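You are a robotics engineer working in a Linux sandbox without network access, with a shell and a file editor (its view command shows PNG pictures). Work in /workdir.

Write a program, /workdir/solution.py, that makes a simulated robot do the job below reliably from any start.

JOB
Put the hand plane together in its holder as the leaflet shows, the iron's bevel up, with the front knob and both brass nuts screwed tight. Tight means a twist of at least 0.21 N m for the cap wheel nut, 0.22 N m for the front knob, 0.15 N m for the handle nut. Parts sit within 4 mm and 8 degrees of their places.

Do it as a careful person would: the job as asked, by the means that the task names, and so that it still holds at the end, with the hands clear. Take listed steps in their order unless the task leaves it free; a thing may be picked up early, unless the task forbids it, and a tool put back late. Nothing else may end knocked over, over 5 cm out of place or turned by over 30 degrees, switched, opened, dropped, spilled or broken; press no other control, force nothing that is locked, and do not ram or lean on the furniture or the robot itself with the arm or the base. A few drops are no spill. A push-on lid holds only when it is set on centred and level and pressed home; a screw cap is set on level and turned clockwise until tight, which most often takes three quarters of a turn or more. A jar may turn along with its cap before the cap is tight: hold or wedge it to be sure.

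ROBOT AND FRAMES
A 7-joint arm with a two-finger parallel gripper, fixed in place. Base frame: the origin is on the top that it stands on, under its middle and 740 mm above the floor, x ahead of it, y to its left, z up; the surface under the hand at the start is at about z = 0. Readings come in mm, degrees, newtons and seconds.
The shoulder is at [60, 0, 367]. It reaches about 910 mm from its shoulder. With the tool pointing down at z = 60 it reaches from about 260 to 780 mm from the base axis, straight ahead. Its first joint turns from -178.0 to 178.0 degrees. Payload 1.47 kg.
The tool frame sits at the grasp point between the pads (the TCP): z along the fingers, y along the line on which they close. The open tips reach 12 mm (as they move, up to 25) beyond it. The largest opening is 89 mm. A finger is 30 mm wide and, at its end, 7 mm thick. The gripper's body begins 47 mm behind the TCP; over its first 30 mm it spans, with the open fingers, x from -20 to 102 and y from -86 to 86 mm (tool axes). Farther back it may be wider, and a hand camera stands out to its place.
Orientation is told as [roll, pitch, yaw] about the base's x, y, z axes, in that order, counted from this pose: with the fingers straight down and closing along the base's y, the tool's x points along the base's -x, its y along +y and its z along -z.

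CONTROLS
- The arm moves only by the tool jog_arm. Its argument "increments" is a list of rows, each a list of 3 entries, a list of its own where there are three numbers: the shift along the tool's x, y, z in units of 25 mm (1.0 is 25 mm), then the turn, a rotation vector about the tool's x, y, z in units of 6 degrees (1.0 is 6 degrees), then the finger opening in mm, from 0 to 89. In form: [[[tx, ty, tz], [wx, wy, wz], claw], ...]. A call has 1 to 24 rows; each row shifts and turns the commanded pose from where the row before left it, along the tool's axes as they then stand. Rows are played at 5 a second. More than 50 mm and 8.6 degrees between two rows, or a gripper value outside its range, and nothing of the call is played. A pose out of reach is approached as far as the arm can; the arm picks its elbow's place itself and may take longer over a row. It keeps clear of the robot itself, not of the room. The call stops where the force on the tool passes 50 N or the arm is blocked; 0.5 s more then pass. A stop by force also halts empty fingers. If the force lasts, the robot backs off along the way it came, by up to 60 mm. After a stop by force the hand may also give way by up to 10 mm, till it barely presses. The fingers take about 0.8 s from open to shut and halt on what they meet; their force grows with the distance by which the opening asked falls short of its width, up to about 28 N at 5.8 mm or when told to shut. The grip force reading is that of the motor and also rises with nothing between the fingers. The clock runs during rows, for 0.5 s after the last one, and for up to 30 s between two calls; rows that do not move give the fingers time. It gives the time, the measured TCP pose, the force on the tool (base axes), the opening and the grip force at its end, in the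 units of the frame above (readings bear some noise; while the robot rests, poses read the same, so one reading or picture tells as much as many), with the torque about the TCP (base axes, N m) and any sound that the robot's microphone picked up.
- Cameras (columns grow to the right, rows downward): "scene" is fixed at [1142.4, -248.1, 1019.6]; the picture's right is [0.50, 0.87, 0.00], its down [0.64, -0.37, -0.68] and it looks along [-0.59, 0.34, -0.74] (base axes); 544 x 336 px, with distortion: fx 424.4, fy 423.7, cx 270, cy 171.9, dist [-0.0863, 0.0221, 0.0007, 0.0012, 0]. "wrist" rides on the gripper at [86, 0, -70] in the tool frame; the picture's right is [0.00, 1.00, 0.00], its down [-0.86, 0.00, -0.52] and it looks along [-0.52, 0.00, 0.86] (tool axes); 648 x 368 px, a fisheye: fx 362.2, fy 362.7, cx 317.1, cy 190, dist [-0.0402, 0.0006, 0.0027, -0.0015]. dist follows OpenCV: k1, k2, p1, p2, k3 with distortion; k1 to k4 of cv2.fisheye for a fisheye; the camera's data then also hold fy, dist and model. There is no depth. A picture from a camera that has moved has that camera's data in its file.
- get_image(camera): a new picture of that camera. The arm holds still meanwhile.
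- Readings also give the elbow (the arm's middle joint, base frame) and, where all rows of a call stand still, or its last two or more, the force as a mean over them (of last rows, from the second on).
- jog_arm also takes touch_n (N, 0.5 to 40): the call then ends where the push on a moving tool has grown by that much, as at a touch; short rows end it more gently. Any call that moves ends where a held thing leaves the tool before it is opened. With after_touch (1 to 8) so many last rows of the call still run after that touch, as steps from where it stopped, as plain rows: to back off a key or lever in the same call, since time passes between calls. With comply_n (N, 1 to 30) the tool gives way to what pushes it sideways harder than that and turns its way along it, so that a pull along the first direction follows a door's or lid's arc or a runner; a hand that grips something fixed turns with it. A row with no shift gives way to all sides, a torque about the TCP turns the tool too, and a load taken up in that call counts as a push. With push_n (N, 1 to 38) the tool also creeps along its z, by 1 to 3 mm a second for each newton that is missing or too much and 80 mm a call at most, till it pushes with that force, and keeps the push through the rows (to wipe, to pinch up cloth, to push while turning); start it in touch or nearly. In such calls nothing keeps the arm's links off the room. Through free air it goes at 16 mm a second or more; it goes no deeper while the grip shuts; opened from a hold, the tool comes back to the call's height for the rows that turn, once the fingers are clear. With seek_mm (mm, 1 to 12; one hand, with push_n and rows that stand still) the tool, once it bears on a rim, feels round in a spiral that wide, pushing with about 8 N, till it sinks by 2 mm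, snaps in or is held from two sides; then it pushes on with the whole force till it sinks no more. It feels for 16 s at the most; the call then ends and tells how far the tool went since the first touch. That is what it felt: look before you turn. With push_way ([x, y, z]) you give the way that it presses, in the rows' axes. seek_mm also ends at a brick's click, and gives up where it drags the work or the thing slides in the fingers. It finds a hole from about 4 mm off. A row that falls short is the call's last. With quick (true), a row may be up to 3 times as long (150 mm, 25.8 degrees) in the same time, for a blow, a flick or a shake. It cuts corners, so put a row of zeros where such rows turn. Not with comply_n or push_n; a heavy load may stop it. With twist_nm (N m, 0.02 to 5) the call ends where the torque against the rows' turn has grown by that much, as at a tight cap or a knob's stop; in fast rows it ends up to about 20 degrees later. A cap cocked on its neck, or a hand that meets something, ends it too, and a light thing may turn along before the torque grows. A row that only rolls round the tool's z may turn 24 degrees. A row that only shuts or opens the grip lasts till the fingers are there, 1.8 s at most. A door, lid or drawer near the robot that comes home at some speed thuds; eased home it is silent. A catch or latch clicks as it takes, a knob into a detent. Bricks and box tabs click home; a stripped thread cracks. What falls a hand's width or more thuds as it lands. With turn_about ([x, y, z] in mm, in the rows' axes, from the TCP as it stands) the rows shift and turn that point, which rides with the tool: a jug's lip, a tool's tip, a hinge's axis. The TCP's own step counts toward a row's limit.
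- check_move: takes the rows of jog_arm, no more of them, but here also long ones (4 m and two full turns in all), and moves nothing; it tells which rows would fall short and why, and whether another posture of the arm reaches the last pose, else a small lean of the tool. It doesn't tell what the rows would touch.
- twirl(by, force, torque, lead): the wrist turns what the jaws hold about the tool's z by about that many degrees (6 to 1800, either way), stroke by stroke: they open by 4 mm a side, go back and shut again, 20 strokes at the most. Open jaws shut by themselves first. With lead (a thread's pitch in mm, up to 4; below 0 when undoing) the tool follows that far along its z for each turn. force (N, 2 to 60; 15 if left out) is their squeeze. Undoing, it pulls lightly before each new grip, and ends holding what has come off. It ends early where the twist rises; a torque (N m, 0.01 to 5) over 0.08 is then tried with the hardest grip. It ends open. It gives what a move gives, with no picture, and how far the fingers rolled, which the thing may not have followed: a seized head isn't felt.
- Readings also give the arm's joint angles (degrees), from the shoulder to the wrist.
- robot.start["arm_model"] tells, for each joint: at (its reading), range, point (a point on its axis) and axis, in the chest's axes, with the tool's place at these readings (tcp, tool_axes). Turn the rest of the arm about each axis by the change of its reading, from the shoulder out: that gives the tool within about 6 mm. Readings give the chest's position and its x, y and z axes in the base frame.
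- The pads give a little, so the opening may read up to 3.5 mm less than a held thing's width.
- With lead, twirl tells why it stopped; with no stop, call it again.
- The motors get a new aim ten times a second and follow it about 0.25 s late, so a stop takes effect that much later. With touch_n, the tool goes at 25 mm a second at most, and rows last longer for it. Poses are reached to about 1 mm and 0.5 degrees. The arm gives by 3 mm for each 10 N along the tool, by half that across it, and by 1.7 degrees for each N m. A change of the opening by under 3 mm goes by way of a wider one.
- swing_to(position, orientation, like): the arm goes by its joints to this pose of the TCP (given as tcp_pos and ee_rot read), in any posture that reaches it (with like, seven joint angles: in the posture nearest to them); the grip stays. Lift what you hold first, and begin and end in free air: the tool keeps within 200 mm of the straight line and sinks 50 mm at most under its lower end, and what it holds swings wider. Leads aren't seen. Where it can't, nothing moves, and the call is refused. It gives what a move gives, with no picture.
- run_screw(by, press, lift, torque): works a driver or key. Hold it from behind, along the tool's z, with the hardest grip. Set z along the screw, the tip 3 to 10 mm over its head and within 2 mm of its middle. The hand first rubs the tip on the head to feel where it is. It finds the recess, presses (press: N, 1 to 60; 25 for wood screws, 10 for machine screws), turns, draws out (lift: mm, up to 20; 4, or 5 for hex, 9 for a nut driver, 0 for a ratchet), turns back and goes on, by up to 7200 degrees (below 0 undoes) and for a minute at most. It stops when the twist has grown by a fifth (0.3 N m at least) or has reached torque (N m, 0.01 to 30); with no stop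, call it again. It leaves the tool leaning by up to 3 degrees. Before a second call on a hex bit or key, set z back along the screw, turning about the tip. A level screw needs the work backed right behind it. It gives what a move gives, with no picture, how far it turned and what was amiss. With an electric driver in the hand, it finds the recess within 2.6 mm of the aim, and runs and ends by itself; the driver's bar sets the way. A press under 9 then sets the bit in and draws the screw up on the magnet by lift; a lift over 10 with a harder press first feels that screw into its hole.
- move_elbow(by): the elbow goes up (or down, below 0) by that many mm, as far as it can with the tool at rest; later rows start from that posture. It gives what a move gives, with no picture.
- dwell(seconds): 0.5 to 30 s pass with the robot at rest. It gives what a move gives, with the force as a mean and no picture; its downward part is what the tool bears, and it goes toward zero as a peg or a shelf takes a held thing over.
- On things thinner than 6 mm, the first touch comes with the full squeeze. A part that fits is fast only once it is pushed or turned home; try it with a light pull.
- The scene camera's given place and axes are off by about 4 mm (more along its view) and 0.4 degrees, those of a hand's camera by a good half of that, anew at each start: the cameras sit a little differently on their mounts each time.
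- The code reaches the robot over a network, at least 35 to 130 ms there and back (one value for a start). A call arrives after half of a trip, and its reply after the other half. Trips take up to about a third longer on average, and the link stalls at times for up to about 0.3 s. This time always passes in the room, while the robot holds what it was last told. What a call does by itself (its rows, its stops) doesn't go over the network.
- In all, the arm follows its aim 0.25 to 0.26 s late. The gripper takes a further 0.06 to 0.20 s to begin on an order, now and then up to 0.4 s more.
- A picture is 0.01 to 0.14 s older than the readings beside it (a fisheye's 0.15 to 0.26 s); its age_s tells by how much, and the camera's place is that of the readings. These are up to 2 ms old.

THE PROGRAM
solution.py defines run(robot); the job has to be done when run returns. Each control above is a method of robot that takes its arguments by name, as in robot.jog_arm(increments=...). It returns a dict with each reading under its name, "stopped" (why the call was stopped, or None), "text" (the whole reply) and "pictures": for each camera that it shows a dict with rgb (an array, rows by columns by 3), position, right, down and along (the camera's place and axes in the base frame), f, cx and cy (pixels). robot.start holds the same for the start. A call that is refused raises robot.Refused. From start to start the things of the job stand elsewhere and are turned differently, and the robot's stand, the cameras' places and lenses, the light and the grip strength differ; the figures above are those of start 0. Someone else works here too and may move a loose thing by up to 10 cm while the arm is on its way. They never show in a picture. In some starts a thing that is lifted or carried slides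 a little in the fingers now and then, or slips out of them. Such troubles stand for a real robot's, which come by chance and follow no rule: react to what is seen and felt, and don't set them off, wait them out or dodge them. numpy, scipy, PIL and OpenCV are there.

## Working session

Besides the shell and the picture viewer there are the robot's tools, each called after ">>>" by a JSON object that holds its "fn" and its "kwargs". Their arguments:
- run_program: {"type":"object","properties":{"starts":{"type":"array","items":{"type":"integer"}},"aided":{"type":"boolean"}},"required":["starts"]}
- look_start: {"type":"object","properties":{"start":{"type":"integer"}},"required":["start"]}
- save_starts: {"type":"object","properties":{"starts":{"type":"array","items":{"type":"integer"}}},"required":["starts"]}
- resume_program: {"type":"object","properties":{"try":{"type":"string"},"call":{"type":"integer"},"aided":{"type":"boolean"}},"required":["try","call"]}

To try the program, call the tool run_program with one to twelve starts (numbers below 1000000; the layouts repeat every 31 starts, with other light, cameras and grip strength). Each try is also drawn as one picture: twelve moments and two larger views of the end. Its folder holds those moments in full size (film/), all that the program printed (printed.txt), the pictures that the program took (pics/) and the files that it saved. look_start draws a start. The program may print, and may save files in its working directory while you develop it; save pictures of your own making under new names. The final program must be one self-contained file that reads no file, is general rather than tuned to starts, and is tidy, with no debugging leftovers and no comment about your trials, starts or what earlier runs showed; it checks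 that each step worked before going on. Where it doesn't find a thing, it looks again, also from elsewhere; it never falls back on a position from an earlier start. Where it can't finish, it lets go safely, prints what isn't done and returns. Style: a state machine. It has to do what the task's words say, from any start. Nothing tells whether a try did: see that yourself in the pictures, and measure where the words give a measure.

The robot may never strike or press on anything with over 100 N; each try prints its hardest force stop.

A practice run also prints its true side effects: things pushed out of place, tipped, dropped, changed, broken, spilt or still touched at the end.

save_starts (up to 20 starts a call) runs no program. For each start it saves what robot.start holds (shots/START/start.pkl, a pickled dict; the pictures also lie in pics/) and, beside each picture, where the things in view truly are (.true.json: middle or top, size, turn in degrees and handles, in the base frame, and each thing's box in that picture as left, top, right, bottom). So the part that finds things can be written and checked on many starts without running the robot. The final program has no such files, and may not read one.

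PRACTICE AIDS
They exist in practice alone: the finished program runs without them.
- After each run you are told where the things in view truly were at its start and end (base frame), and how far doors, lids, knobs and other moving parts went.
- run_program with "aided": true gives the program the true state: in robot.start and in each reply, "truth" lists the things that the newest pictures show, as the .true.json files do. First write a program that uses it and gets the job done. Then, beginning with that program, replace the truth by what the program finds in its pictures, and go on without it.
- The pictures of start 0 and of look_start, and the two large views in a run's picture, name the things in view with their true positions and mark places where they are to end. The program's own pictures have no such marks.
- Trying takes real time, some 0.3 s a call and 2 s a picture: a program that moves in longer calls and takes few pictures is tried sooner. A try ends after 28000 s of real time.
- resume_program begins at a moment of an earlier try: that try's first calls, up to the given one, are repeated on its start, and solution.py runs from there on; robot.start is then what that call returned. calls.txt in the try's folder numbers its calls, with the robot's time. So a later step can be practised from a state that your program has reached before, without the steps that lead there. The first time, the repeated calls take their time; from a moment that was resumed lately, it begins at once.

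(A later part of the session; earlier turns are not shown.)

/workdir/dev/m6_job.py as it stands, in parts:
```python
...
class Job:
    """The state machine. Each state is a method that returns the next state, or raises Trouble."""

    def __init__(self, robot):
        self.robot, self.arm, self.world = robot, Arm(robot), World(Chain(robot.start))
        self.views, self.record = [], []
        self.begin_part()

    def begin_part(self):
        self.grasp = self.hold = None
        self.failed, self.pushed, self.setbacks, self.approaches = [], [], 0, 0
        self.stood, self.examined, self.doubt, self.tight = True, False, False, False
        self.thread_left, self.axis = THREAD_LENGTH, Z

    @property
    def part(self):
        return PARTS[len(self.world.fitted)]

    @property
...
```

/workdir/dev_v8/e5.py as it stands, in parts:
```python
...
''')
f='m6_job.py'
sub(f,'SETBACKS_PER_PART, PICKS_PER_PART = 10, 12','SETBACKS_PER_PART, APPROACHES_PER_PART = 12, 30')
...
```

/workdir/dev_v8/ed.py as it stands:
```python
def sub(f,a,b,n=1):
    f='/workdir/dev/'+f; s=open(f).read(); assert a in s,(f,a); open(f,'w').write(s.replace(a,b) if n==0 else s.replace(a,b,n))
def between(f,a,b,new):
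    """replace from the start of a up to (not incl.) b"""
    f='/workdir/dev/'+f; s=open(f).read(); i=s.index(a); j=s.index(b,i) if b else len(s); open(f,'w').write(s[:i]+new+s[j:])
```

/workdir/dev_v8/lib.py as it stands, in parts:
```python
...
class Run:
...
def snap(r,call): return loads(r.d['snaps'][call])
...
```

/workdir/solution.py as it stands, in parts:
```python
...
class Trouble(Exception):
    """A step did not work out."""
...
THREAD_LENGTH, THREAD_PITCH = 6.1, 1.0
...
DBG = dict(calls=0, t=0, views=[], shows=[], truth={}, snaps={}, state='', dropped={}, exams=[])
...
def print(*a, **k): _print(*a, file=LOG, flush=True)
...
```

>>> {"fn": "run_program", "kwargs": {"starts": [130,131,132,133,134,135,136,137,138,139,140,141], "aided": true}}

```text
start 130: the program ran to its end; ended at 1354 s after 723 calls; force stops 0; side effects: none; picture: runs/048_start130/film.png
truly, at the start (base frame, mm): depth adjuster middle [296.0, 249.0, 10.0], turned -42.0 degrees; plane iron middle [21.0, 273.0, 16.0], turned -13.0 degrees; lever cap middle [98.0, 487.0, 10.0], turned -33.0 degrees; mouth lever middle [758.0, 270.0, 10.0], turned 53.0 degrees; plane handle middle [389.0, 262.0, 50.0], turned 170.0 degrees; cap wheel nut middle [379.0, 203.0, 14.0], turned -157.0 degrees; front knob middle [479.0, 197.0, 27.0], turned 27.0 degrees; handle nut middle [609.0, 164.0, 8.0], turned 35.0 degrees; plane body middle [350.0, 350.0, 67.0], turned 0.0 degrees; leaflet middle [384.0, 565.0, 133.0], turned 2.0 degrees; iron rest middle [22.0, 273.0, 7.0], turned -13.0 degrees
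truly, at the end (base frame, mm): depth adjuster middle [378.0, 350.0, 22.0], turned 1.0 degrees; plane iron middle [335.0, 350.0, 25.0], turned 0.0 degrees; lever cap middle [329.0, 350.0, 37.0], turned 0.0 degrees; mouth lever middle [233.0, 351.0, 28.0], turned 0.0 degrees; plane handle middle [456.0, 349.0, 68.0], turned 0.0 degrees; cap wheel nut middle [318.0, 350.0, 59.0], turned 149.0 degrees; front knob middle [245.0, 350.0, 53.0], turned -104.0 degrees; handle nut middle [456.0, 349.0, 131.0], turned 26.0 degrees; plane body middle [350.0, 349.0, 67.0], turned 0.0 degrees; leaflet middle [384.0, 565.0, 133.0], turned 2.0 degrees; iron rest middle [22.0, 273.0, 7.0], turned -13.0 degrees
TROUBLE put_down plane iron the arm was stopped on its way (stopped in ; TROUBLE carry cap wheel nut the arm was stopped on its way (stopped in ; TROUBLE carry cap wheel nut the arm was stopped on its way (stopped in ; END calls 723 t 1354.1 pictures 175 cpu 137 ; FITTED 8 troubles 3

start 131: the program ran to its end; ended at 862 s after 487 calls; force stops 0; side effects: none; picture: runs/048_start131/film.png
truly, at the start (base frame, mm): depth adjuster middle [308.0, -121.0, 10.0], turned -177.0 degrees; plane iron middle [188.0, -21.0, 16.0], turned -37.0 degrees; lever cap middle [385.0, 94.0, 10.0], turned -8.0 degrees; mouth lever middle [624.0, -387.0, 10.0], turned -49.0 degrees; plane handle middle [776.0, -363.0, 50.0], turned -25.0 degrees; cap wheel nut middle [334.0, -187.0, 14.0], turned 67.0 degrees; front knob middle [472.0, -361.0, 27.0], turned -74.0 degrees; handle nut middle [583.0, -462.0, 8.0], turned 71.0 degrees; plane body middle [495.0, -141.0, 67.0], turned -45.0 degrees; leaflet middle [683.0, -19.0, 133.0], turned -43.0 degrees
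truly, at the end (base frame, mm): depth adjuster middle [515.0, -161.0, 22.0], turned -45.0 degrees; plane iron middle [484.0, -131.0, 25.0], turned -45.0 degrees; lever cap middle [481.0, -126.0, 37.0], turned -45.0 degrees; mouth lever middle [413.0, -58.0, 28.0], turned -44.0 degrees; plane handle middle [569.0, -217.0, 68.0], turned -45.0 degrees; cap wheel nut middle [472.0, -119.0, 59.0], turned 12.0 degrees; front knob middle [421.0, -67.0, 53.0], turned 141.0 degrees; handle nut middle [570.0, -216.0, 131.0], turned 15.0 degrees; plane body middle [495.0, -141.0, 67.0], turned -45.0 degrees; leaflet middle [683.0, -19.0, 133.0], turned -43.0 degrees; iron rest middle [188.0, -22.0, 7.0], turned -37.0 degrees
END calls 487 t 861.6 pictures 122 cpu 63 ; FITTED 8 troubles 0

start 132: the program ran to its end; ended at 990 s after 597 calls; force stops 0; side effects: none; picture: runs/048_start132/film.png
truly, at the start (base frame, mm): depth adjuster middle [394.0, 250.0, 10.0], turned -39.0 degrees; plane iron middle [151.0, 268.0, 16.0], turned 1.0 degrees; lever cap middle [118.0, 346.0, 10.0], turned 8.0 degrees; mouth lever middle [528.0, 102.0, 10.0], turned 86.0 degrees; plane handle middle [796.0, 332.0, 50.0], turned -41.0 degrees; cap wheel nut middle [428.0, 120.0, 14.0], turned -98.0 degrees; front knob middle [568.0, 233.0, 27.0], turned 62.0 degrees; handle nut middle [614.0, 140.0, 8.0], turned -98.0 degrees
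truly, at the end (base frame, mm): depth adjuster middle [479.0, 350.0, 22.0], turned 0.0 degrees; plane iron middle [435.0, 349.0, 25.0], turned 0.0 degrees; lever cap middle [430.0, 349.0, 37.0], turned 0.0 degrees; mouth lever middle [333.0, 349.0, 28.0], turned 0.0 degrees; plane handle middle [556.0, 349.0, 68.0], turned 0.0 degrees; cap wheel nut middle [418.0, 350.0, 59.0], turned -169.0 degrees; front knob middle [345.0, 350.0, 53.0], turned -68.0 degrees; handle nut middle [556.0, 349.0, 131.0], turned 10.0 degrees; plane body middle [450.0, 350.0, 67.0], turned 0.0 degrees; leaflet middle [412.0, 538.0, 133.0], turned 8.0 degrees; iron rest middle [152.0, 268.0, 7.0], turned 1.0 degrees
TROUBLE carry lever cap the arm was stopped on its way (stopped in row ; TROUBLE pick mouth lever the hand was stopped in lifting (stopped in r ; TROUBLE pick handle nut the fingers did not close on it ; TROUBLE carry handle nut the arm was stopped on its way (stopped in ro ; TROUBLE insert handle nut it is upside down ; END calls 597 t 989.9 pictures 153 cpu 76 ; FITTED 8 troubles 5

start 133: the program ran to its end; ended at 746 s after 463 calls; force stops 0; side effects: none; picture: runs/048_start133/film.png
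truly, at the start (base frame, mm): depth adjuster middle [414.0, 249.0, 10.0], turned -64.0 degrees; plane iron middle [261.0, 142.0, 16.0], turned -34.0 degrees; lever cap middle [258.0, 328.0, 10.0], turned 25.0 degrees; mouth lever middle [602.0, 234.0, 10.0], turned 19.0 degrees; plane handle middle [532.0, 72.0, 50.0], turned -161.0 degrees; cap wheel nut middle [404.0, 157.0, 14.0], turned -112.0 degrees; front knob middle [747.0, 284.0, 27.0], turned -78.0 degrees; handle nut middle [691.0, 108.0, 8.0], turned 100.0 degrees; iron rest middle [262.0, 141.0, 7.0], turned -34.0 degrees; plane body middle [500.0, 350.0, 67.0], turned 0.0 degrees
truly, at the end (base frame, mm): depth adjuster middle [529.0, 350.0, 22.0], turned 0.0 degrees; plane iron middle [485.0, 350.0, 25.0], turned 0.0 degrees; lever cap middle [479.0, 349.0, 37.0], turned 1.0 degrees; mouth lever middle [382.0, 349.0, 28.0], turned 0.0 degrees; plane handle middle [605.0, 350.0, 68.0], turned 0.0 degrees; cap wheel nut middle [468.0, 349.0, 59.0], turned 178.0 degrees; front knob middle [395.0, 349.0, 53.0], turned -87.0 degrees; handle nut middle [606.0, 350.0, 131.0], turned 31.0 degrees; plane body middle [500.0, 349.0, 67.0], turned 0.0 degrees; leaflet middle [491.0, 534.0, 133.0], turned 3.0 degrees; iron rest middle [262.0, 141.0, 7.0], turned -34.0 degrees
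TROUBLE insert plane handle it has shifted in the fingers ; TROUBLE carry plane handle the arm was stopped on its way (stopped in  ; END calls 463 t 745.7 pictures 115 cpu 48 ; FITTED 8 troubles 2

start 134: the program ran to its end; ended at 935 s after 585 calls; force stops 0; side effects: none; picture: runs/048_start134/film.png
truly, at the start (base frame, mm): depth adjuster middle [364.0, 557.0, 10.0], turned 2.0 degrees; plane iron middle [138.0, 522.0, 16.0], turned -103.0 degrees; lever cap middle [263.0, 623.0, 10.0], turned -72.0 degrees; mouth lever middle [102.0, 262.0, 10.0], turned 121.0 degrees; plane handle middle [324.0, -53.0, 50.0], turned 60.0 degrees; cap wheel nut middle [251.0, 347.0, 14.0], turned 71.0 degrees; front knob middle [249.0, 262.0, 27.0], turned -70.0 degrees; handle nut middle [184.0, 54.0, 8.0], turned -60.0 degrees; plane body middle [350.0, 350.0, 67.0], turned -90.0 degrees; leaflet middle [536.0, 321.0, 133.0], turned -86.0 degrees; iron rest middle [137.0, 521.0, 7.0], turned -103.0 degrees
truly, at the end (base frame, mm): depth adjuster middle [349.0, 320.0, 22.0], turned -90.0 degrees; plane iron middle [349.0, 363.0, 26.0], turned -89.0 degrees; lever cap middle [350.0, 370.0, 37.0], turned -90.0 degrees; mouth lever middle [349.0, 466.0, 28.0], turned -90.0 degrees; plane handle middle [349.0, 244.0, 68.0], turned -90.0 degrees; cap wheel nut middle [349.0, 381.0, 59.0], turned -57.0 degrees; front knob middle [349.0, 454.0, 53.0], turned -115.0 degrees; handle nut middle [350.0, 243.0, 131.0], turned 117.0 degrees; plane body middle [349.0, 349.0, 67.0], turned -90.0 degrees; iron rest middle [137.0, 521.0, 7.0], turned -103.0 degrees; leaflet middle [536.0, 321.0, 133.0], turned -86.0 degrees
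TROUBLE pick front knob the hand was stopped in lifting (stopped in ro ; TROUBLE carry front knob the arm was stopped on its way (stopped in ro ; TROUBLE carry handle nut the arm was stopped on its way (stopped in ro ; END calls 585 t 935.4 pictures 148 cpu 88 ; FITTED 8 troubles 3

start 135: the program ran to its end; ended at 729 s after 459 calls; force stops 0; side effects: none; picture: runs/048_start135/film.png
truly, at the start (base frame, mm): depth adjuster middle [524.0, -2.0, 10.0], turned -46.0 degrees; plane iron middle [205.0, 115.0, 16.0], turned 29.0 degrees; lever cap middle [245.0, 263.0, 10.0], turned -4.0 degrees; mouth lever middle [749.0, 185.0, 10.0], turned -172.0 degrees; plane handle middle [720.0, 310.0, 50.0], turned -149.0 degrees; cap wheel nut middle [552.0, 120.0, 14.0], turned -114.0 degrees; front knob middle [666.0, 148.0, 27.0], turned -8.0 degrees; handle nut middle [667.0, 41.0, 8.0], turned -46.0 degrees; leaflet middle [471.0, 454.0, 133.0], turned 0.0 degrees; iron rest middle [206.0, 116.0, 7.0], turned 29.0 degrees; plane body middle [500.0, 250.0, 67.0], turned 0.0 degrees
truly, at the end (base frame, mm): depth adjuster middle [528.0, 249.0, 22.0], turned 0.0 degrees; plane iron middle [485.0, 249.0, 25.0], turned 0.0 degrees; lever cap middle [479.0, 249.0, 37.0], turned 0.0 degrees; mouth lever middle [383.0, 249.0, 28.0], turned 0.0 degrees; plane handle middle [606.0, 250.0, 68.0], turned 0.0 degrees; cap wheel nut middle [468.0, 249.0, 59.0], turned -153.0 degrees; front knob middle [395.0, 250.0, 53.0], turned -140.0 degrees; handle nut middle [606.0, 249.0, 131.0], turned -85.0 degrees; plane body middle [500.0, 249.0, 67.0], turned 0.0 degrees; leaflet middle [471.0, 454.0, 133.0], turned 0.0 degrees; iron rest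 middle [206.0, 116.0, 7.0], turned 29.0 degrees
END calls 459 t 728.6 pictures 116 cpu 56 ; FITTED 8 troubles 0

start 136: the program ran to its end; ended at 695 s after 434 calls; force stops 0; side effects: none; picture: runs/048_start136/film.png
truly, at the start (base frame, mm): depth adjuster middle [356.0, 158.0, 10.0], turned -82.0 degrees; plane iron middle [185.0, 214.0, 16.0], turned -4.0 degrees; lever cap middle [232.0, 303.0, 10.0], turned -18.0 degrees; mouth lever middle [253.0, 134.0, 10.0], turned -101.0 degrees; plane handle middle [798.0, 282.0, 50.0], turned -94.0 degrees; cap wheel nut middle [475.0, 124.0, 14.0], turned -85.0 degrees; front knob middle [602.0, 99.0, 27.0], turned -132.0 degrees; handle nut middle [761.0, 116.0, 8.0], turned -18.0 degrees; plane body middle [500.0, 300.0, 67.0], turned 0.0 degrees; leaflet middle [411.0, 493.0, 133.0], turned -3.0 degrees
truly, at the end (base frame, mm): depth adjuster middle [528.0, 300.0, 22.0], turned 0.0 degrees; plane iron middle [485.0, 299.0, 25.0], turned 0.0 degrees; lever cap middle [480.0, 300.0, 38.0], turned 0.0 degrees; mouth lever middle [383.0, 300.0, 28.0], turned -1.0 degrees; plane handle middle [606.0, 299.0, 68.0], turned 0.0 degrees; cap wheel nut middle [468.0, 300.0, 59.0], turned -155.0 degrees; front knob middle [395.0, 300.0, 53.0], turned 97.0 degrees; handle nut middle [606.0, 299.0, 131.0], turned -87.0 degrees; plane body middle [500.0, 300.0, 67.0], turned 0.0 degrees; leaflet middle [411.0, 493.0, 133.0], turned -3.0 degrees; iron rest middle [186.0, 214.0, 7.0], turned -4.0 degrees
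END calls 434 t 694.4 pictures 109 cpu 41 ; FITTED 8 troubles 0

start 137: the program ran to its end; ended at 807 s after 468 calls; force stops 0; side effects: none; picture: runs/048_start137/film.png
truly, at the start (base frame, mm): depth adjuster middle [242.0, 89.0, 10.0], turned 17.0 degrees; plane iron middle [180.0, -12.0, 16.0], turned -48.0 degrees; lever cap middle [342.0, 251.0, 10.0], turned -47.0 degrees; mouth lever middle [362.0, -147.0, 10.0], turned -164.0 degrees; plane handle middle [743.0, -187.0, 50.0], turned 135.0 degrees; cap wheel nut middle [343.0, 11.0, 14.0], turned -92.0 degrees; front knob middle [517.0, -227.0, 27.0], turned -121.0 degrees; handle nut middle [619.0, -249.0, 8.0], turned -85.0 degrees; leaflet middle [629.0, 139.0, 133.0], turned -40.0 degrees; plane body middle [495.0, 0.0, 67.0], turned -45.0 degrees; iron rest middle [181.0, -12.0, 7.0], turned -48.0 degrees
truly, at the end (base frame, mm): depth adjuster middle [515.0, -20.0, 22.0], turned -45.0 degrees; plane iron middle [484.0, 10.0, 25.0], turned -45.0 degrees; lever cap middle [480.0, 14.0, 37.0], turned -45.0 degrees; mouth lever middle [412.0, 82.0, 28.0], turned -44.0 degrees; plane handle middle [571.0, -75.0, 68.0], turned -45.0 degrees; cap wheel nut middle [472.0, 22.0, 59.0], turned 62.0 degrees; front knob middle [420.0, 74.0, 53.0], turned 94.0 degrees; handle nut middle [570.0, -75.0, 131.0], turned -170.0 degrees; plane body middle [494.0, 0.0, 67.0], turned -45.0 degrees; leaflet middle [629.0, 139.0, 133.0], turned -40.0 degrees; iron rest middle [181.0, -12.0, 7.0], turned -48.0 degrees
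TROUBLE pick cap wheel nut the fingers did not close on it ; END calls 468 t 806.8 pictures 125 cpu 61 ; FITTED 8 troubles 1

start 138: the program ran to its end; ended at 712 s after 431 calls; force stops 0; side effects: none; picture: runs/048_start138/film.png
truly, at the start (base frame, mm): depth adjuster middle [307.0, 243.0, 10.0], turned 65.0 degrees; plane iron middle [125.0, 329.0, 16.0], turned 3.0 degrees; lever cap middle [247.0, 458.0, 10.0], turned -1.0 degrees; mouth lever middle [466.0, 147.0, 10.0], turned -143.0 degrees; plane handle middle [644.0, 289.0, 50.0], turned 83.0 degrees; cap wheel nut middle [414.0, 293.0, 14.0], turned -8.0 degrees; front knob middle [550.0, 212.0, 27.0], turned 0.0 degrees; handle nut middle [704.0, 330.0, 8.0], turned -13.0 degrees; iron rest middle [126.0, 329.0, 7.0], turned 3.0 degrees; leaflet middle [370.0, 622.0, 133.0], turned -1.0 degrees; plane body middle [450.0, 400.0, 67.0], turned 0.0 degrees
truly, at the end (base frame, mm): depth adjuster middle [479.0, 400.0, 22.0], turned 0.0 degrees; plane iron middle [435.0, 399.0, 26.0], turned 0.0 degrees; lever cap middle [429.0, 400.0, 37.0], turned 0.0 degrees; mouth lever middle [334.0, 400.0, 28.0], turned 0.0 degrees; plane handle middle [556.0, 400.0, 68.0], turned 0.0 degrees; cap wheel nut middle [418.0, 400.0, 59.0], turned -79.0 degrees; front knob middle [345.0, 400.0, 53.0], turned -130.0 degrees; handle nut middle [556.0, 399.0, 131.0], turned -24.0 degrees; plane body middle [450.0, 400.0, 67.0], turned 0.0 degrees; leaflet middle [370.0, 622.0, 133.0], turned -1.0 degrees; iron rest middle [126.0, 329.0, 7.0], turned 2.0 degrees
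END calls 431 t 711.9 pictures 108 cpu 52 ; FITTED 8 troubles 0

start 139: the program ran to its end; ended at 835 s after 524 calls; force stops 0; side effects: none; picture: runs/048_start139/film.png
truly, at the start (base frame, mm): depth adjuster middle [565.0, 266.0, 10.0], turned 65.0 degrees; plane iron middle [275.0, 218.0, 16.0], turned 2.0 degrees; lever cap middle [256.0, 519.0, 10.0], turned -4.0 degrees; mouth lever middle [697.0, 194.0, 10.0], turned 161.0 degrees; plane handle middle [751.0, 424.0, 50.0], turned -85.0 degrees; cap wheel nut middle [376.0, 286.0, 14.0], turned -169.0 degrees; front knob middle [706.0, 285.0, 27.0], turned 176.0 degrees; handle nut middle [681.0, 145.0, 8.0], turned 8.0 degrees; iron rest middle [276.0, 218.0, 7.0], turned 2.0 degrees
truly, at the end (base frame, mm): depth adjuster middle [529.0, 399.0, 22.0], turned 0.0 degrees; plane iron middle [486.0, 400.0, 26.0], turned 0.0 degrees; lever cap middle [479.0, 399.0, 37.0], turned 0.0 degrees; mouth lever middle [383.0, 399.0, 28.0], turned 0.0 degrees; plane handle middle [606.0, 400.0, 68.0], turned 0.0 degrees; cap wheel nut middle [468.0, 400.0, 59.0], turned 125.0 degrees; front knob middle [395.0, 400.0, 53.0], turned 15.0 degrees; handle nut middle [606.0, 399.0, 131.0], turned -60.0 degrees; plane body middle [500.0, 400.0, 67.0], turned 0.0 degrees; iron rest middle [276.0, 218.0, 7.0], turned 2.0 degrees; leaflet middle [542.0, 623.0, 133.0], turned 1.0 degrees
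TROUBLE carry lever cap the arm was stopped on its way (stopped in row ; TROUBLE insert front knob it has shifted in the fingers ; END calls 524 t 835.1 pictures 126 cpu 60 ; FITTED 8 troubles 2

start 140: the program ran to its end; ended at 663 s after 406 calls; force stops 0; side effects: none; picture: runs/048_start140/film.png
truly, at the start (base frame, mm): depth adjuster middle [228.0, 349.0, 10.0], turned -44.0 degrees; plane iron middle [214.0, 155.0, 16.0], turned -6.0 degrees; lever cap middle [199.0, 432.0, 10.0], turned -1.0 degrees; mouth lever middle [523.0, 272.0, 10.0], turned 125.0 degrees; plane handle middle [756.0, 355.0, 50.0], turned -26.0 degrees; cap wheel nut middle [374.0, 233.0, 14.0], turned 51.0 degrees; front knob middle [530.0, 187.0, 27.0], turned 117.0 degrees; handle nut middle [614.0, 170.0, 8.0], turned 87.0 degrees; leaflet middle [340.0, 606.0, 133.0], turned 1.0 degrees; plane body middle [450.0, 400.0, 67.0], turned 0.0 degrees; iron rest middle [215.0, 155.0, 7.0], turned -6.0 degrees
truly, at the end (base frame, mm): depth adjuster middle [479.0, 399.0, 22.0], turned 0.0 degrees; plane iron middle [435.0, 399.0, 25.0], turned 1.0 degrees; lever cap middle [429.0, 400.0, 37.0], turned 0.0 degrees; mouth lever middle [334.0, 400.0, 28.0], turned 0.0 degrees; plane handle middle [557.0, 400.0, 68.0], turned 0.0 degrees; cap wheel nut middle [418.0, 399.0, 59.0], turned -152.0 degrees; front knob middle [345.0, 399.0, 53.0], turned -14.0 degrees; handle nut middle [556.0, 400.0, 131.0], turned 16.0 degrees; plane body middle [450.0, 400.0, 67.0], turned 0.0 degrees; leaflet middle [340.0, 606.0, 133.0], turned 1.0 degrees; iron rest middle [215.0, 155.0, 7.0], turned -6.0 degrees
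TROUBLE pick cap wheel nut it does not lie where it was seen ; END calls 406 t 662.5 pictures 109 cpu 51 ; FITTED 8 troubles 1

start 141: the program ran to its end; ended at 649 s after 425 calls; force stops 0; side effects: none; picture: runs/048_start141/film.png
truly, at the start (base frame, mm): depth adjuster middle [286.0, 190.0, 10.0], turned -83.0 degrees; plane iron middle [271.0, 297.0, 16.0], turned -8.0 degrees; lever cap middle [187.0, 435.0, 10.0], turned -13.0 degrees; mouth lever middle [746.0, 356.0, 10.0], turned -157.0 degrees; plane handle middle [577.0, 102.0, 50.0], turned -29.0 degrees; cap wheel nut middle [393.0, 235.0, 14.0], turned 105.0 degrees; front knob middle [532.0, 206.0, 27.0], turned 163.0 degrees; handle nut middle [747.0, 264.0, 8.0], turned 12.0 degrees
truly, at the end (base frame, mm): depth adjuster middle [529.0, 399.0, 22.0], turned 0.0 degrees; plane iron middle [486.0, 400.0, 26.0], turned 0.0 degrees; lever cap middle [479.0, 400.0, 37.0], turned 0.0 degrees; mouth lever middle [383.0, 400.0, 28.0], turned 0.0 degrees; plane handle middle [605.0, 400.0, 68.0], turned 0.0 degrees; cap wheel nut middle [468.0, 400.0, 59.0], turned -55.0 degrees; front knob middle [395.0, 400.0, 53.0], turned 3.0 degrees; handle nut middle [606.0, 400.0, 131.0], turned 3.0 degrees; plane body middle [500.0, 400.0, 67.0], turned 0.0 degrees; iron rest middle [272.0, 297.0, 7.0], turned -8.0 degrees; leaflet middle [520.0, 601.0, 133.0], turned -6.0 degrees
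END calls 425 t 649.3 pictures 108 cpu 43 ; FITTED 8 troubles 0
```

```bash
cd /workdir; for s in 132 137; do echo == $s; grep -v "hypothesis\|^   stock\|truth-held" runs/048_start$s/log.txt | cut -c1-170 | grep -B9 -A8 "TROUBLE pick.*did not close" ; done; echo; grep -v "hypothesis\|^   stock\|truth-held" runs/048_start130/log.txt | cut -c1-150 | grep "^\[\|truth\|grasp\|put down\|push" | awk 'NR>20' | head -120
```

```text
== 132
   seated [-0.06 -0.    1.01  0.48 -0.34  0.29] 0.63 3
[415 t=667 v110] size_up handle nut
[415 t=667 v110] approach handle nut
   grasp True w 21 lean 0.00 cost 0.00 stood True
      truth handle nut [614.0, 140.0, 8.0] -98.0 0 [0.0, 15.0]
   located [613.92 140.21] 0.00 0.91
[418 t=669 v111] pick handle nut
   located [614.31 140.7 ] 0.00 0.83
   gripped 0.10 17.50 [0.0, -0.1, -0.1] [ 0.43  0.34 -0.45  0.1  -0.1   0.2 ]
   TROUBLE pick handle nut the fingers did not close on it
handle nut: the fingers did not close on it
[424 t=677 v112] recover handle nut
[427 t=682 v112] search handle nut
      truth handle nut [709.0, 121.0, 8.0] -102.0 0 [0.0, 15.0]
   examine [709.61 121.51  10.  ]
   exam 3
   found 0.93 113 114 115 knocked
[441 t=708 v116] resume handle nut
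== 137
   seated [ 0.69 -0.77  0.65  0.17  0.54 -0.24] 0.62 3
[221 t=394 v61] size_up cap wheel nut
[221 t=394 v61] approach cap wheel nut
   grasp True w 30 lean 0.00 cost 0.00 stood True
      truth cap wheel nut [343.0, 11.0, 14.0] -92.0 0 [0.0, 28.0]
   located [343.04  10.57] 0.00 0.98
[224 t=396 v62] pick cap wheel nut
   located [343.2   10.79] 0.00 0.89
   gripped 0.10 22.80 [0.1, -0.2, 0.5] [-0.04 -0.13 -0.27 -0.2   0.1  -0.2 ]
   TROUBLE pick cap wheel nut the fingers did not close on it
cap wheel nut: the fingers did not close on it
[230 t=405 v63] recover cap wheel nut
[233 t=410 v63] search cap wheel nut
      truth cap wheel nut [309.0, 68.0, 12.0] -116.0 65 [-12.0, 37.0]
   examine [309.76  64.33  10.  ]
   exam 1
   found 0.90 63 64 65 66 67 68 knocked
[248 t=434 v69] resume cap wheel nut

[119 t=234 v37] recover plane iron
[121 t=236 v37] search plane iron
      truth plane iron [254.0, 86.0, 3.0] 116.0 180 [0.0, 5.0]
[139 t=272 v44] resume plane iron
[139 t=272 v44] approach plane iron
   grasp False w 51 lean 40.00 cost 30.15 stood False
[141 t=282 v44] pick plane iron
      truth plane iron [254.0, 87.0, 3.0] 116.0 180 [0.0, 5.0]
[148 t=292 v46] put_down plane iron
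   put down [-0.21  1.25 -0.04  0.14  0.2  -0.02] tilt 69.97 low -0.07
[156 t=306 v47] search plane iron
      truth plane iron [543.0, -10.0, 3.0] -63.0 0 [0.0, 5.0]
[169 t=340 v51] resume plane iron
[169 t=340 v51] approach plane iron
   grasp True w 51 lean 0.00 cost 0.00 stood True
[171 t=349 v51] pick plane iron
      truth plane iron [544.0, -10.0, 3.0] -63.0 0 [0.0, 5.0]
[179 t=359 v53] carry plane iron
[181 t=366 v53] insert plane iron
[194 t=380 v57] release plane iron
[196 t=383 v57] inspect plane iron
      truth plane iron [335.0, 350.0, 26.0] 0.0 12 [12.0, 39.0]
[209 t=410 v60] size_up lever cap
      truth lever cap [98.0, 487.0, 10.0] -33.0 12 [-14.0, 35.0]
[214 t=422 v62] approach lever cap
   grasp False w 43.60 lean 0.00 cost 0.00 stood True
[217 t=428 v63] pick lever cap
[225 t=439 v65] put_down lever cap
   put down [ 0.63  1.2  -0.   -0.   -0.   -0.  ] tilt 0.00 low 0.00
[233 t=453 v66] size_up lever cap
      truth lever cap [529.0, 41.0, 10.0] -33.0 12 [-14.0, 35.0]
[240 t=470 v68] approach lever cap
   grasp True w 24 lean 6.00 cost 0.00 stood True
[244 t=476 v69] pick lever cap
      truth lever cap [529.0, 41.0, 10.0] -34.0 12 [-14.0, 35.0]
[255 t=490 v71] carry lever cap
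[257 t=496 v71] insert lever cap
[267 t=508 v74] release lever cap
[269 t=511 v74] inspect lever cap
      truth lever cap [331.0, 351.0, 38.0] 0.0 0 [20.0, 56.0]
[283 t=538 v77] size_up cap wheel nut
[283 t=538 v77] approach cap wheel nut
   grasp True w 30 lean 0.00 cost 0.00 stood True
      truth cap wheel nut [379.0, 203.0, 14.0] -157.0 0 [0.0, 28.0]
[287 t=548 v78] pick cap wheel nut
      truth cap wheel nut [378.0, 203.0, 14.0] -157.0 0 [0.0, 28.0]
[300 t=564 v80] carry cap wheel nut
[301 t=566 v80] recover cap wheel nut
[303 t=569 v80] search cap wheel nut
      truth cap wheel nut [443.0, 146.0, 14.0] -90.0 180 [0.0, 28.0]
[327 t=630 v89] resume cap wheel nut
[327 t=630 v89] approach cap wheel nut
   grasp False w 29 lean 70.00 cost 29.87 stood False
[330 t=642 v89] pick cap wheel nut
      truth cap wheel nut [443.0, 147.0, 14.0] -90.0 180 [0.0, 28.0]
[339 t=654 v91] put_down cap wheel nut
   put down [ 0.2  -1.23  1.04 -0.02  0.1   0.09] tilt 70.84 low 4.30
[348 t=669 v92] search cap wheel nut
      truth cap wheel nut [527.0, 65.0, 12.0] -167.0 65 [-12.0, 37.0]
[360 t=702 v96] resume cap wheel nut
[360 t=702 v96] approach cap wheel nut
   grasp False w 29 lean 0.00 cost 2.22 stood False
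[362 t=711 v96] pick cap wheel nut
      truth cap wheel nut [528.0, 65.0, 12.0] -167.0 65 [-13.0, 37.0]
[370 t=722 v98] put_down cap wheel nut
   put down [ 0.39 -0.11  1.   -0.19  0.15  0.04] tilt 0.15 low -0.04
[379 t=740 v99] search cap wheel nut
      truth cap wheel nut [530.0, 66.0, 14.0] -54.0 0 [0.0, 28.0]
[391 t=771 v103] resume cap wheel nut
[391 t=771 v103] approach cap wheel nut
   grasp True w 30 lean 0.00 cost 0.00 stood True
[393 t=776 v103] pick cap wheel nut
      truth cap wheel nut [529.0, 65.0, 14.0] -54.0 0 [0.0, 28.0]
[401 t=786 v105] carry cap wheel nut
[402 t=789 v105] recover cap wheel nut
[404 t=791 v105] search cap wheel nut
      truth cap wheel nut [531.0, 79.0, 12.0] -24.0 65 [-12.0, 36.0]
[414 t=815 v109] resume cap wheel nut
[414 t=815 v109] approach cap wheel nut
   grasp False w 29 lean 0.00 cost 2.17 stood False
[416 t=828 v109] pick cap wheel nut
      truth cap wheel nut [531.0, 79.0, 12.0] -25.0 65 [-12.0, 36.0]
[429 t=842 v111] put_down cap wheel nut
   put down [-0.    0.28 -0.66  0.06  0.03 -0.17] tilt 0.13 low 0.27
[437 t=856 v112] search cap wheel nut
      truth cap wheel nut [530.0, 64.0, 14.0] -49.0 0 [0.0, 28.0]
[449 t=888 v116] resume cap wheel nut
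[449 t=888 v116] approach cap wheel nut
   grasp True w 30 lean 0.00 cost 0.00 stood True
[451 t=897 v116] pick cap wheel nut
[464 t=912 v118] carry cap wheel nut
[465 t=917 v118] insert cap wheel nut
[473 t=924 v120] tighten cap wheel nut
[475 t=940 v120] firm_up cap wheel nut
[475 t=940 v120] release cap wheel nut
[477 t=942 v120] inspect cap wheel nut
      truth cap wheel nut [317.0, 350.0, 59.0] 149.0 0 [45.0, 73.0]
[493 t=975 v123] size_up mouth lever
      truth mouth lever [758.0, 270.0, 10.0] 53.0 0 [0.0, 20.0]
[497 t=983 v125] approach mouth lever
   grasp False w 21.60 lean 10.00 cost 0.83 stood True
[502 t=995 v126] pick mouth lever
      truth mouth lever [759.0, 270.0, 10.0] 53.0 0 [0.0, 20.0]
[515 t=1010 v128] put_down mouth lever
   put down [-1.8  -1.81 -1.92 -0.2  -0.1   0.02] tilt 0.22 low 2.16
[523 t=1021 v129] size_up mouth lever
      truth mouth lever [531.0, 64.0, 10.0] 53.0 0 [0.0, 20.0]
[528 t=1032 v131] approach mouth lever
   grasp True w 22 lean 0.00 cost 0.00 stood True
[532 t=1037 v132] pick mouth lever
[542 t=1050 v134] carry mouth lever
[543 t=1055 v134] insert mouth lever
[566 t=1077 v140] release mouth lever
[568 t=1080 v140] inspect mouth lever
      truth mouth lever [233.0, 350.0, 28.0] 0.0 0 [18.0, 38.0]
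[580 t=1104 v143] size_up front knob
[580 t=1104 v143] approach front knob
   grasp True w 38 lean 0.00 cost 0.00 stood True
      truth front knob [479.0, 197.0, 27.0] 27.0 0 [0.0, 53.0]
[583 t=1106 v144] pick front knob
```

```bash
cd /workdir/dev; cat m1_geom.py; ./build.py final; cd ..; awk 'length>120{print FILENAME":"NR": "length}' solution.py; python3 -m pyflakes solution.py 2>&1 | head; python3 - <<'E'
import ast,re,collections
src=open('/workdir/solution.py').read(); t=ast.parse(src)
words=collections.Counter(re.findall(r'[A-Za-z_]\w*',src))
names=set()
for n in ast.walk(t):
    if isinstance(n,(ast.FunctionDef,ast.ClassDef)): names.add(n.name)
    if isinstance(n,ast.Name) and isinstance(n.ctx,ast.Store): names.add(n.id)
    if isinstance(n,ast.Attribute) and isinstance(n.ctx,ast.Store): names.add(n.attr)
print('used once:',[n for n in names if words[n]==1])
for f in ast.walk(t):
    if isinstance(f,ast.FunctionDef):
        st={n.id for n in ast.walk(f) if isinstance(n,ast.Name) and isinstance(n.ctx,ast.Store)}|{a.arg for a in f.args.args}
        ld={n.id for n in ast.walk(f) if isinstance(n,ast.Name) and isinstance(n.ctx,ast.Load)}
        if st-ld-{'_','self'}: print(f.name,st-ld-{'_','self'})
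print(re.findall(r'.*\b(?:note|show|true_yaw|DBG|truth)\b.*',src))
E
```

```text
"""Assembles the hand plane in its holder, step by step as the leaflet shows.

Lengths are in mm, angles in degrees, poses are 4 x 4 matrices. The frames of the
plane and of its parts have x towards the plane's rear and z up, with z = 0 on the
surface that the thing stands on.
"""
import contextlib
import functools
import itertools

import cv2
import numpy as np
from scipy.spatial import ConvexHull
from scipy.spatial.transform import Rotation


class Trouble(Exception):
    """A step did not work out."""


# ---------------------------------------------------------------- geometry

def frame(xyz=(0, 0, 0), yaw=0.0, pitch=0.0, roll=0.0):
    (cy, cp, cr), (sy, sp, sr) = (f(np.radians([yaw, pitch, roll])) for f in (np.cos, np.sin))
    return np.array([[cy * cp, cy * sp * sr - sy * cr, cy * sp * cr + sy * sr, xyz[0]],
                     [sy * cp, sy * sp * sr + cy * cr, sy * sp * cr - cy * sr, xyz[1]],
                     [-sp, cp * sr, cp * cr, xyz[2]],
                     [0, 0, 0, 1.0]])


def twist(six):
    """The pose of a shift and a rotation vector."""
    pose = frame(six[:3])
    pose[:3, :3] = cv2.Rodrigues(np.radians(np.asarray(six[3:6], float)))[0]
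    return pose


def untwist(pose):
    return np.r_[pose[:3, 3], Rotation.from_matrix(pose[:3, :3]).as_rotvec(degrees=True)]


def inv(pose):
    return np.linalg.inv(pose)


def apply(pose, points):
    return np.asarray(points, float) @ pose[:3, :3].T + pose[:3, 3]


def moved_to(pose, xyz):
    out = pose.copy()
    out[:3, 3] = xyz
    return out


def raised(pose, dz):
    return frame((0, 0, dz)) @ pose


def wrap(angle):
    return (angle + 180.0) % 360.0 - 180.0


def heading(pose):
    return np.degrees(np.arctan2(pose[1, 0], pose[0, 0]))


def tilt_of(pose):
    return np.degrees(np.arccos(np.clip(pose[2, 2], -1, 1)))


def norm(v):
    return np.linalg.norm(v, axis=-1)


DOWN = np.diag([-1.0, 1.0, -1.0, 1.0])


def split_turn(tool):
    """A tool's orientation as a lean (a level rotation vector) and a yaw."""
    upright = tool @ DOWN
    axis = np.cross([0, 0, 1.0], upright[:3, 2])
    lean = axis / max(norm(axis), 1e-9) * tilt_of(upright)
    return lean, heading(twist(np.r_[0, 0, 0, -lean]) @ upright)


def tool_pose(xyz, yaw, lean=(0, 0, 0)):
    return twist(np.r_[xyz, lean]) @ frame(yaw=yaw) @ DOWN


def box_points(low, high, step=12.0):
    """Points on the surface of a box."""
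    axes = [np.linspace(a, b, max(2, int(np.ceil((b - a) / step)) + 1)) for a, b in zip(low, high)]
    grid = np.stack(np.meshgrid(*axes), -1).reshape(-1, 3)
    return grid[(np.isclose(grid, low) | np.isclose(grid, high)).any(1)]


def box_distance(points, low, high):
    low, high = np.asarray(low, float), np.asarray(high, float)
    out = np.abs(points - (low + high) / 2) - (high - low) / 2
    return norm(np.maximum(out, 0)) + np.minimum(out.max(-1), 0)


def post_distance(points, xy, radius, top):
    out = np.stack([norm(points[:, :2] - xy) - radius, points[:, 2] - top], -1)
    return norm(np.maximum(out, 0)) + np.minimum(out.max(-1), 0)


def robust_fit(misfit, x, spread, weights, scales):
    """Gauss-Newton steps from `x` that discount misfits beyond each scale and draw `x` to zero."""
    pull = 1 / spread ** 2
    for scale in scales:
        error = misfit(x)
        jacobian = np.stack([(misfit(x + 0.01 * e) - error) / 0.01 for e in np.eye(len(x))], 1)
        w = (weights / (1 + (error / scale) ** 2)) ** 2
        x = x - np.linalg.solve(jacobian.T @ (w[:, None] * jacobian) + np.diag(pull),
                                jacobian.T @ (w * error) + pull * x)
    return x


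built 2092 lines
python3.13: No module named pyflakes
used once: []
['        """For each material, the pixels that clearly show it. Small pale patches may be glare and do not count."""', '    """The level pose near `around` at which rectangles show what they should, and its score."""', '    """The rough poses of the holder and the leaflet, and how clearly both show, from 0 to 1."""', '    """The pixels that show the hand, the fixed things, or what lies beyond the bench."""', '    """The pixels that show something of another material than the thing\'s."""', '        """Finds the holder and the leaflet; looks from other places too until they show clearly."""']
```

```bash
cd /workdir; grep -v "hypothesis\|^   stock\|truth-held" runs/044_start99/log.txt | cut -c1-260 | grep -n "stopped" | grep -v "changed by\|left the tool" | head; grep -v "hypothesis\|^   stock\|truth-held" runs/044_start99/log.txt | cut -c1-220 | grep -B14 -A6 "passed\|50 N" | head -50; grep -l "50 N\|passed" runs/04[1-8]*/log.txt
```

```text
21:depth adjuster: the arm was stopped on its way (test drop)
102:plane iron: the arm was stopped on its way (test drop)
115:    #258 stopped stopped in row 1: the force on the tool passed its limit at 50 N (the readings are from after the stop); the commanded pose is now the measured one
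211:cap wheel nut: the arm was stopped on its way (test drop)
284:mouth lever: the arm was stopped on its way (test drop)
344:front knob: the arm was stopped on its way (test drop)
402:plane handle: the arm was stopped on its way (test drop)
458:handle nut: the arm was stopped on its way (test drop)
   DROPPED at 1 of 17 [568.1 -20.  134.5] plane [ 218.1  -369.64  134.5 ]
plane iron: the arm was stopped on its way (test drop)
[231 t=472 v61] recover plane iron
[233 t=475 v61] search plane iron
      truth plane iron [531.0, 8.0, 3.0] -58.0 0 [0.0, 5.0]
   examine [531.46   4.03  10.  ]
   exam 6
   found 0.93 62 63 64 knocked
   bevel {-1: [np.float32(0.5299033), np.float32(0.6926516)], 1: [np.float32(-0.028082013), np.float32(0.0136092305)]}
[245 t=506 v65] resume plane iron
[245 t=506 v65] approach plane iron
   grasp True w 51 lean 0.00 cost 0.00 stood True
[247 t=515 v65] pick plane iron
   located [531.27   7.99] -58.53 0.85
    #258 stopped stopped in row 1: the force on the tool passed its limit at 50 N (the readings are from after the stop); the commanded pose is now the measured one
   gripped 29.30 0.10 [0.6, -1.4, 3.5] [-0.74  6.09 -4.9  -1.2  -0.1   0.07]
   TROUBLE pick plane iron the fingers did not close on it
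plane iron: the fingers did not close on it
[258 t=527 v66] recover plane iron
[261 t=532 v66] search plane iron
      truth plane iron [565.0, -80.0, 3.0] -58.0 0 [0.0, 5.0]
runs/041_start15/log.txt
runs/041_start30/log.txt
runs/041_start75/log.txt
runs/041_start97/log.txt
runs/044_start99/log.txt
```

```bash
cd /workdir; sed -n 245,260p runs/044_start99/calls.txt | cut -c1-200; ls runs/044_start99 | head; grep -h "50 N\|passed" runs/041_start{15,30,75,97}/log.txt | cut -c1-200 | head -8; cd dev; python3 - <<'E'
from lib import *
r=Run('44.99'); d=snap(r,247); print(d['arm']['now']['tcp_pos'],d['arm']['claw']); d=snap(r,258); print(d['arm']['now'])
E
```

```text
245 505.8 s get_image
246 514.8 s jog_arm
247 514.9 s check_move
248 516.5 s jog_arm
249 516.6 s get_image
250 519.0 s jog_arm
251 520.0 s jog_arm
252 521.0 s jog_arm
253 522.0 s jog_arm
254 523.0 s jog_arm
255 524.0 s jog_arm
256 525.0 s jog_arm
257 526.0 s jog_arm
258 527.2 s jog_arm
259 528.2 s jog_arm
260 529.8 s jog_arm
calls.txt
dbg.pkl
film
film.png
log.txt
pics
printed.txt
solution.py
   steady 1.50 None 48.90 total 89
   steady 1.50 None 48.70 total 90
   steady 1.50 None 10.20 total 18
   steady 1.50 None 9.80 total 18
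   steady 1.50 None 42.30 total 100
   steady 1.50 None 42.00 total 101
   steady 1.50 None 43.60 total 99
   steady 1.50 None 43.80 total 100
[556.9, -32.0, 122.6] 66
{'stopped': 'stopped in row 1: the force on the tool passed its limit at 50 N (the readings are from after the stop); the commanded pose is now the measured one', 'text': "t: 527.2\ntcp_pos: [561.9, -30.4, 26.9]\nee_rot: [1.2, -0.1, -58.6]\ncontact_force: [0.6, -1.4, 3.5]\nmean force: [-3.42, -0.81, 16.56]\nmoment: [-0.06, 0.06, 0.01]\ngripper_width: 29.3\ngrip_force: 0.1\njoint angles: [-29.5, 42.8, 23.6, 117.6, -36.6, 25.7, -99.6]\nelbow: [274.0, -94.1, 547.5]\njoints allow a turn about the tool's z of: [340.0, -90.0]\nchest position: [-0.1, 0.0, 367.1]\nchest axes: [[1.0, 0.0, 0.0001], [0.0, 1.0, 0.0], [-0.0001, 0.0, 1.0]]\nstops so far: 1, the hardest at 50 N\nstopped in row 1: the force on the tool passed its limit at 50 N (the readings are from after the stop); the commanded pose is now the measured one", 't': 527.2, 'tcp_pos': [561.9, -30.4, 26.9], 'ee_rot': [1.2, -0.1, -58.6], 'contact_force': [0.6, -1.4, 3.5], 'mean force': [-3.42, -0.81, 16.56], 'moment': [-0.06, 0.06, 0.01], 'gripper_width': 29.3, 'grip_force': 0.1, 'joint angles': [-29.5, 42.8, 23.6, 117.6, -36.6, 25.7, -99.6], 'elbow': [274.0, -94.1, 547.5], "joints allow a turn about the tool's z of": [340.0, -90.0], 'chest position': [-0.1, 0.0, 367.1], 'chest axes': [[1.0, 0.0, 0.0001], [0.0, 1.0, 0.0], [-0.0001, 0.0, 1.0]], 'stops so far': '1, the hardest at 50 N', 'stopped in row 1': 'the force on the tool passed its limit at 50 N (the readings are from after the stop); the commanded pose is now the measured one'}
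```

```bash
cd /workdir/dev; python3 - <<'E'
from ed import *
sub('m6_job.py','''    """The state machine. Each state is a method that returns the next state, or raises Trouble."""
''','''    """The state machine. Each state is a method that returns the next state, or raises Trouble.

    At first:          find_holder > survey > calibrate
    For each part:     size_up > approach > pick > carry > insert > release > inspect > book
    If it is screwed:  insert > tighten > firm_up (> force_home) > release
    If it lies badly:  pick > put_down > size_up, or approach > nudge > search
    After Trouble:     recover (> put_down) > search > resume > approach, regrip or book; at last give_up
    """
''')
sub('m6_job.py','''        self.grasp = self.hold = None
        self.failed, self.pushed, self.setbacks, self.approaches = [], [], 0, 0
        self.stood, self.examined, self.doubt, self.tight = True, False, False, False
        self.thread_left, self.axis = THREAD_LENGTH, Z
''','''        self.grasp = self.hold = None
        self.setbacks = self.approaches = 0
        self.failed, self.pushed = [], []  # the tool's poses at missed grasps and at pushes
        self.stood = True                  # whether the part stood upright when it was approached
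        self.examined = False              # whether its pose comes from views all round it
        self.doubt = False                 # whether it is unclear which way round it lies
        self.axis = Z                      # where its top pointed when that was last known
        self.thread_left, self.tight = THREAD_LENGTH, False
''')
E
./build.py final; cd ..; awk 'length>120{print FILENAME":"NR": "length}' solution.py; grep -n "open(\|pickle\|import " solution.py; cp solution.py dev/final_v1.py
```

```text
built 2103 lines
7:import contextlib
8:import functools
9:import itertools
11:import cv2
12:import numpy as np
13:from scipy.spatial import ConvexHull
14:from scipy.spatial.transform import Rotation
```

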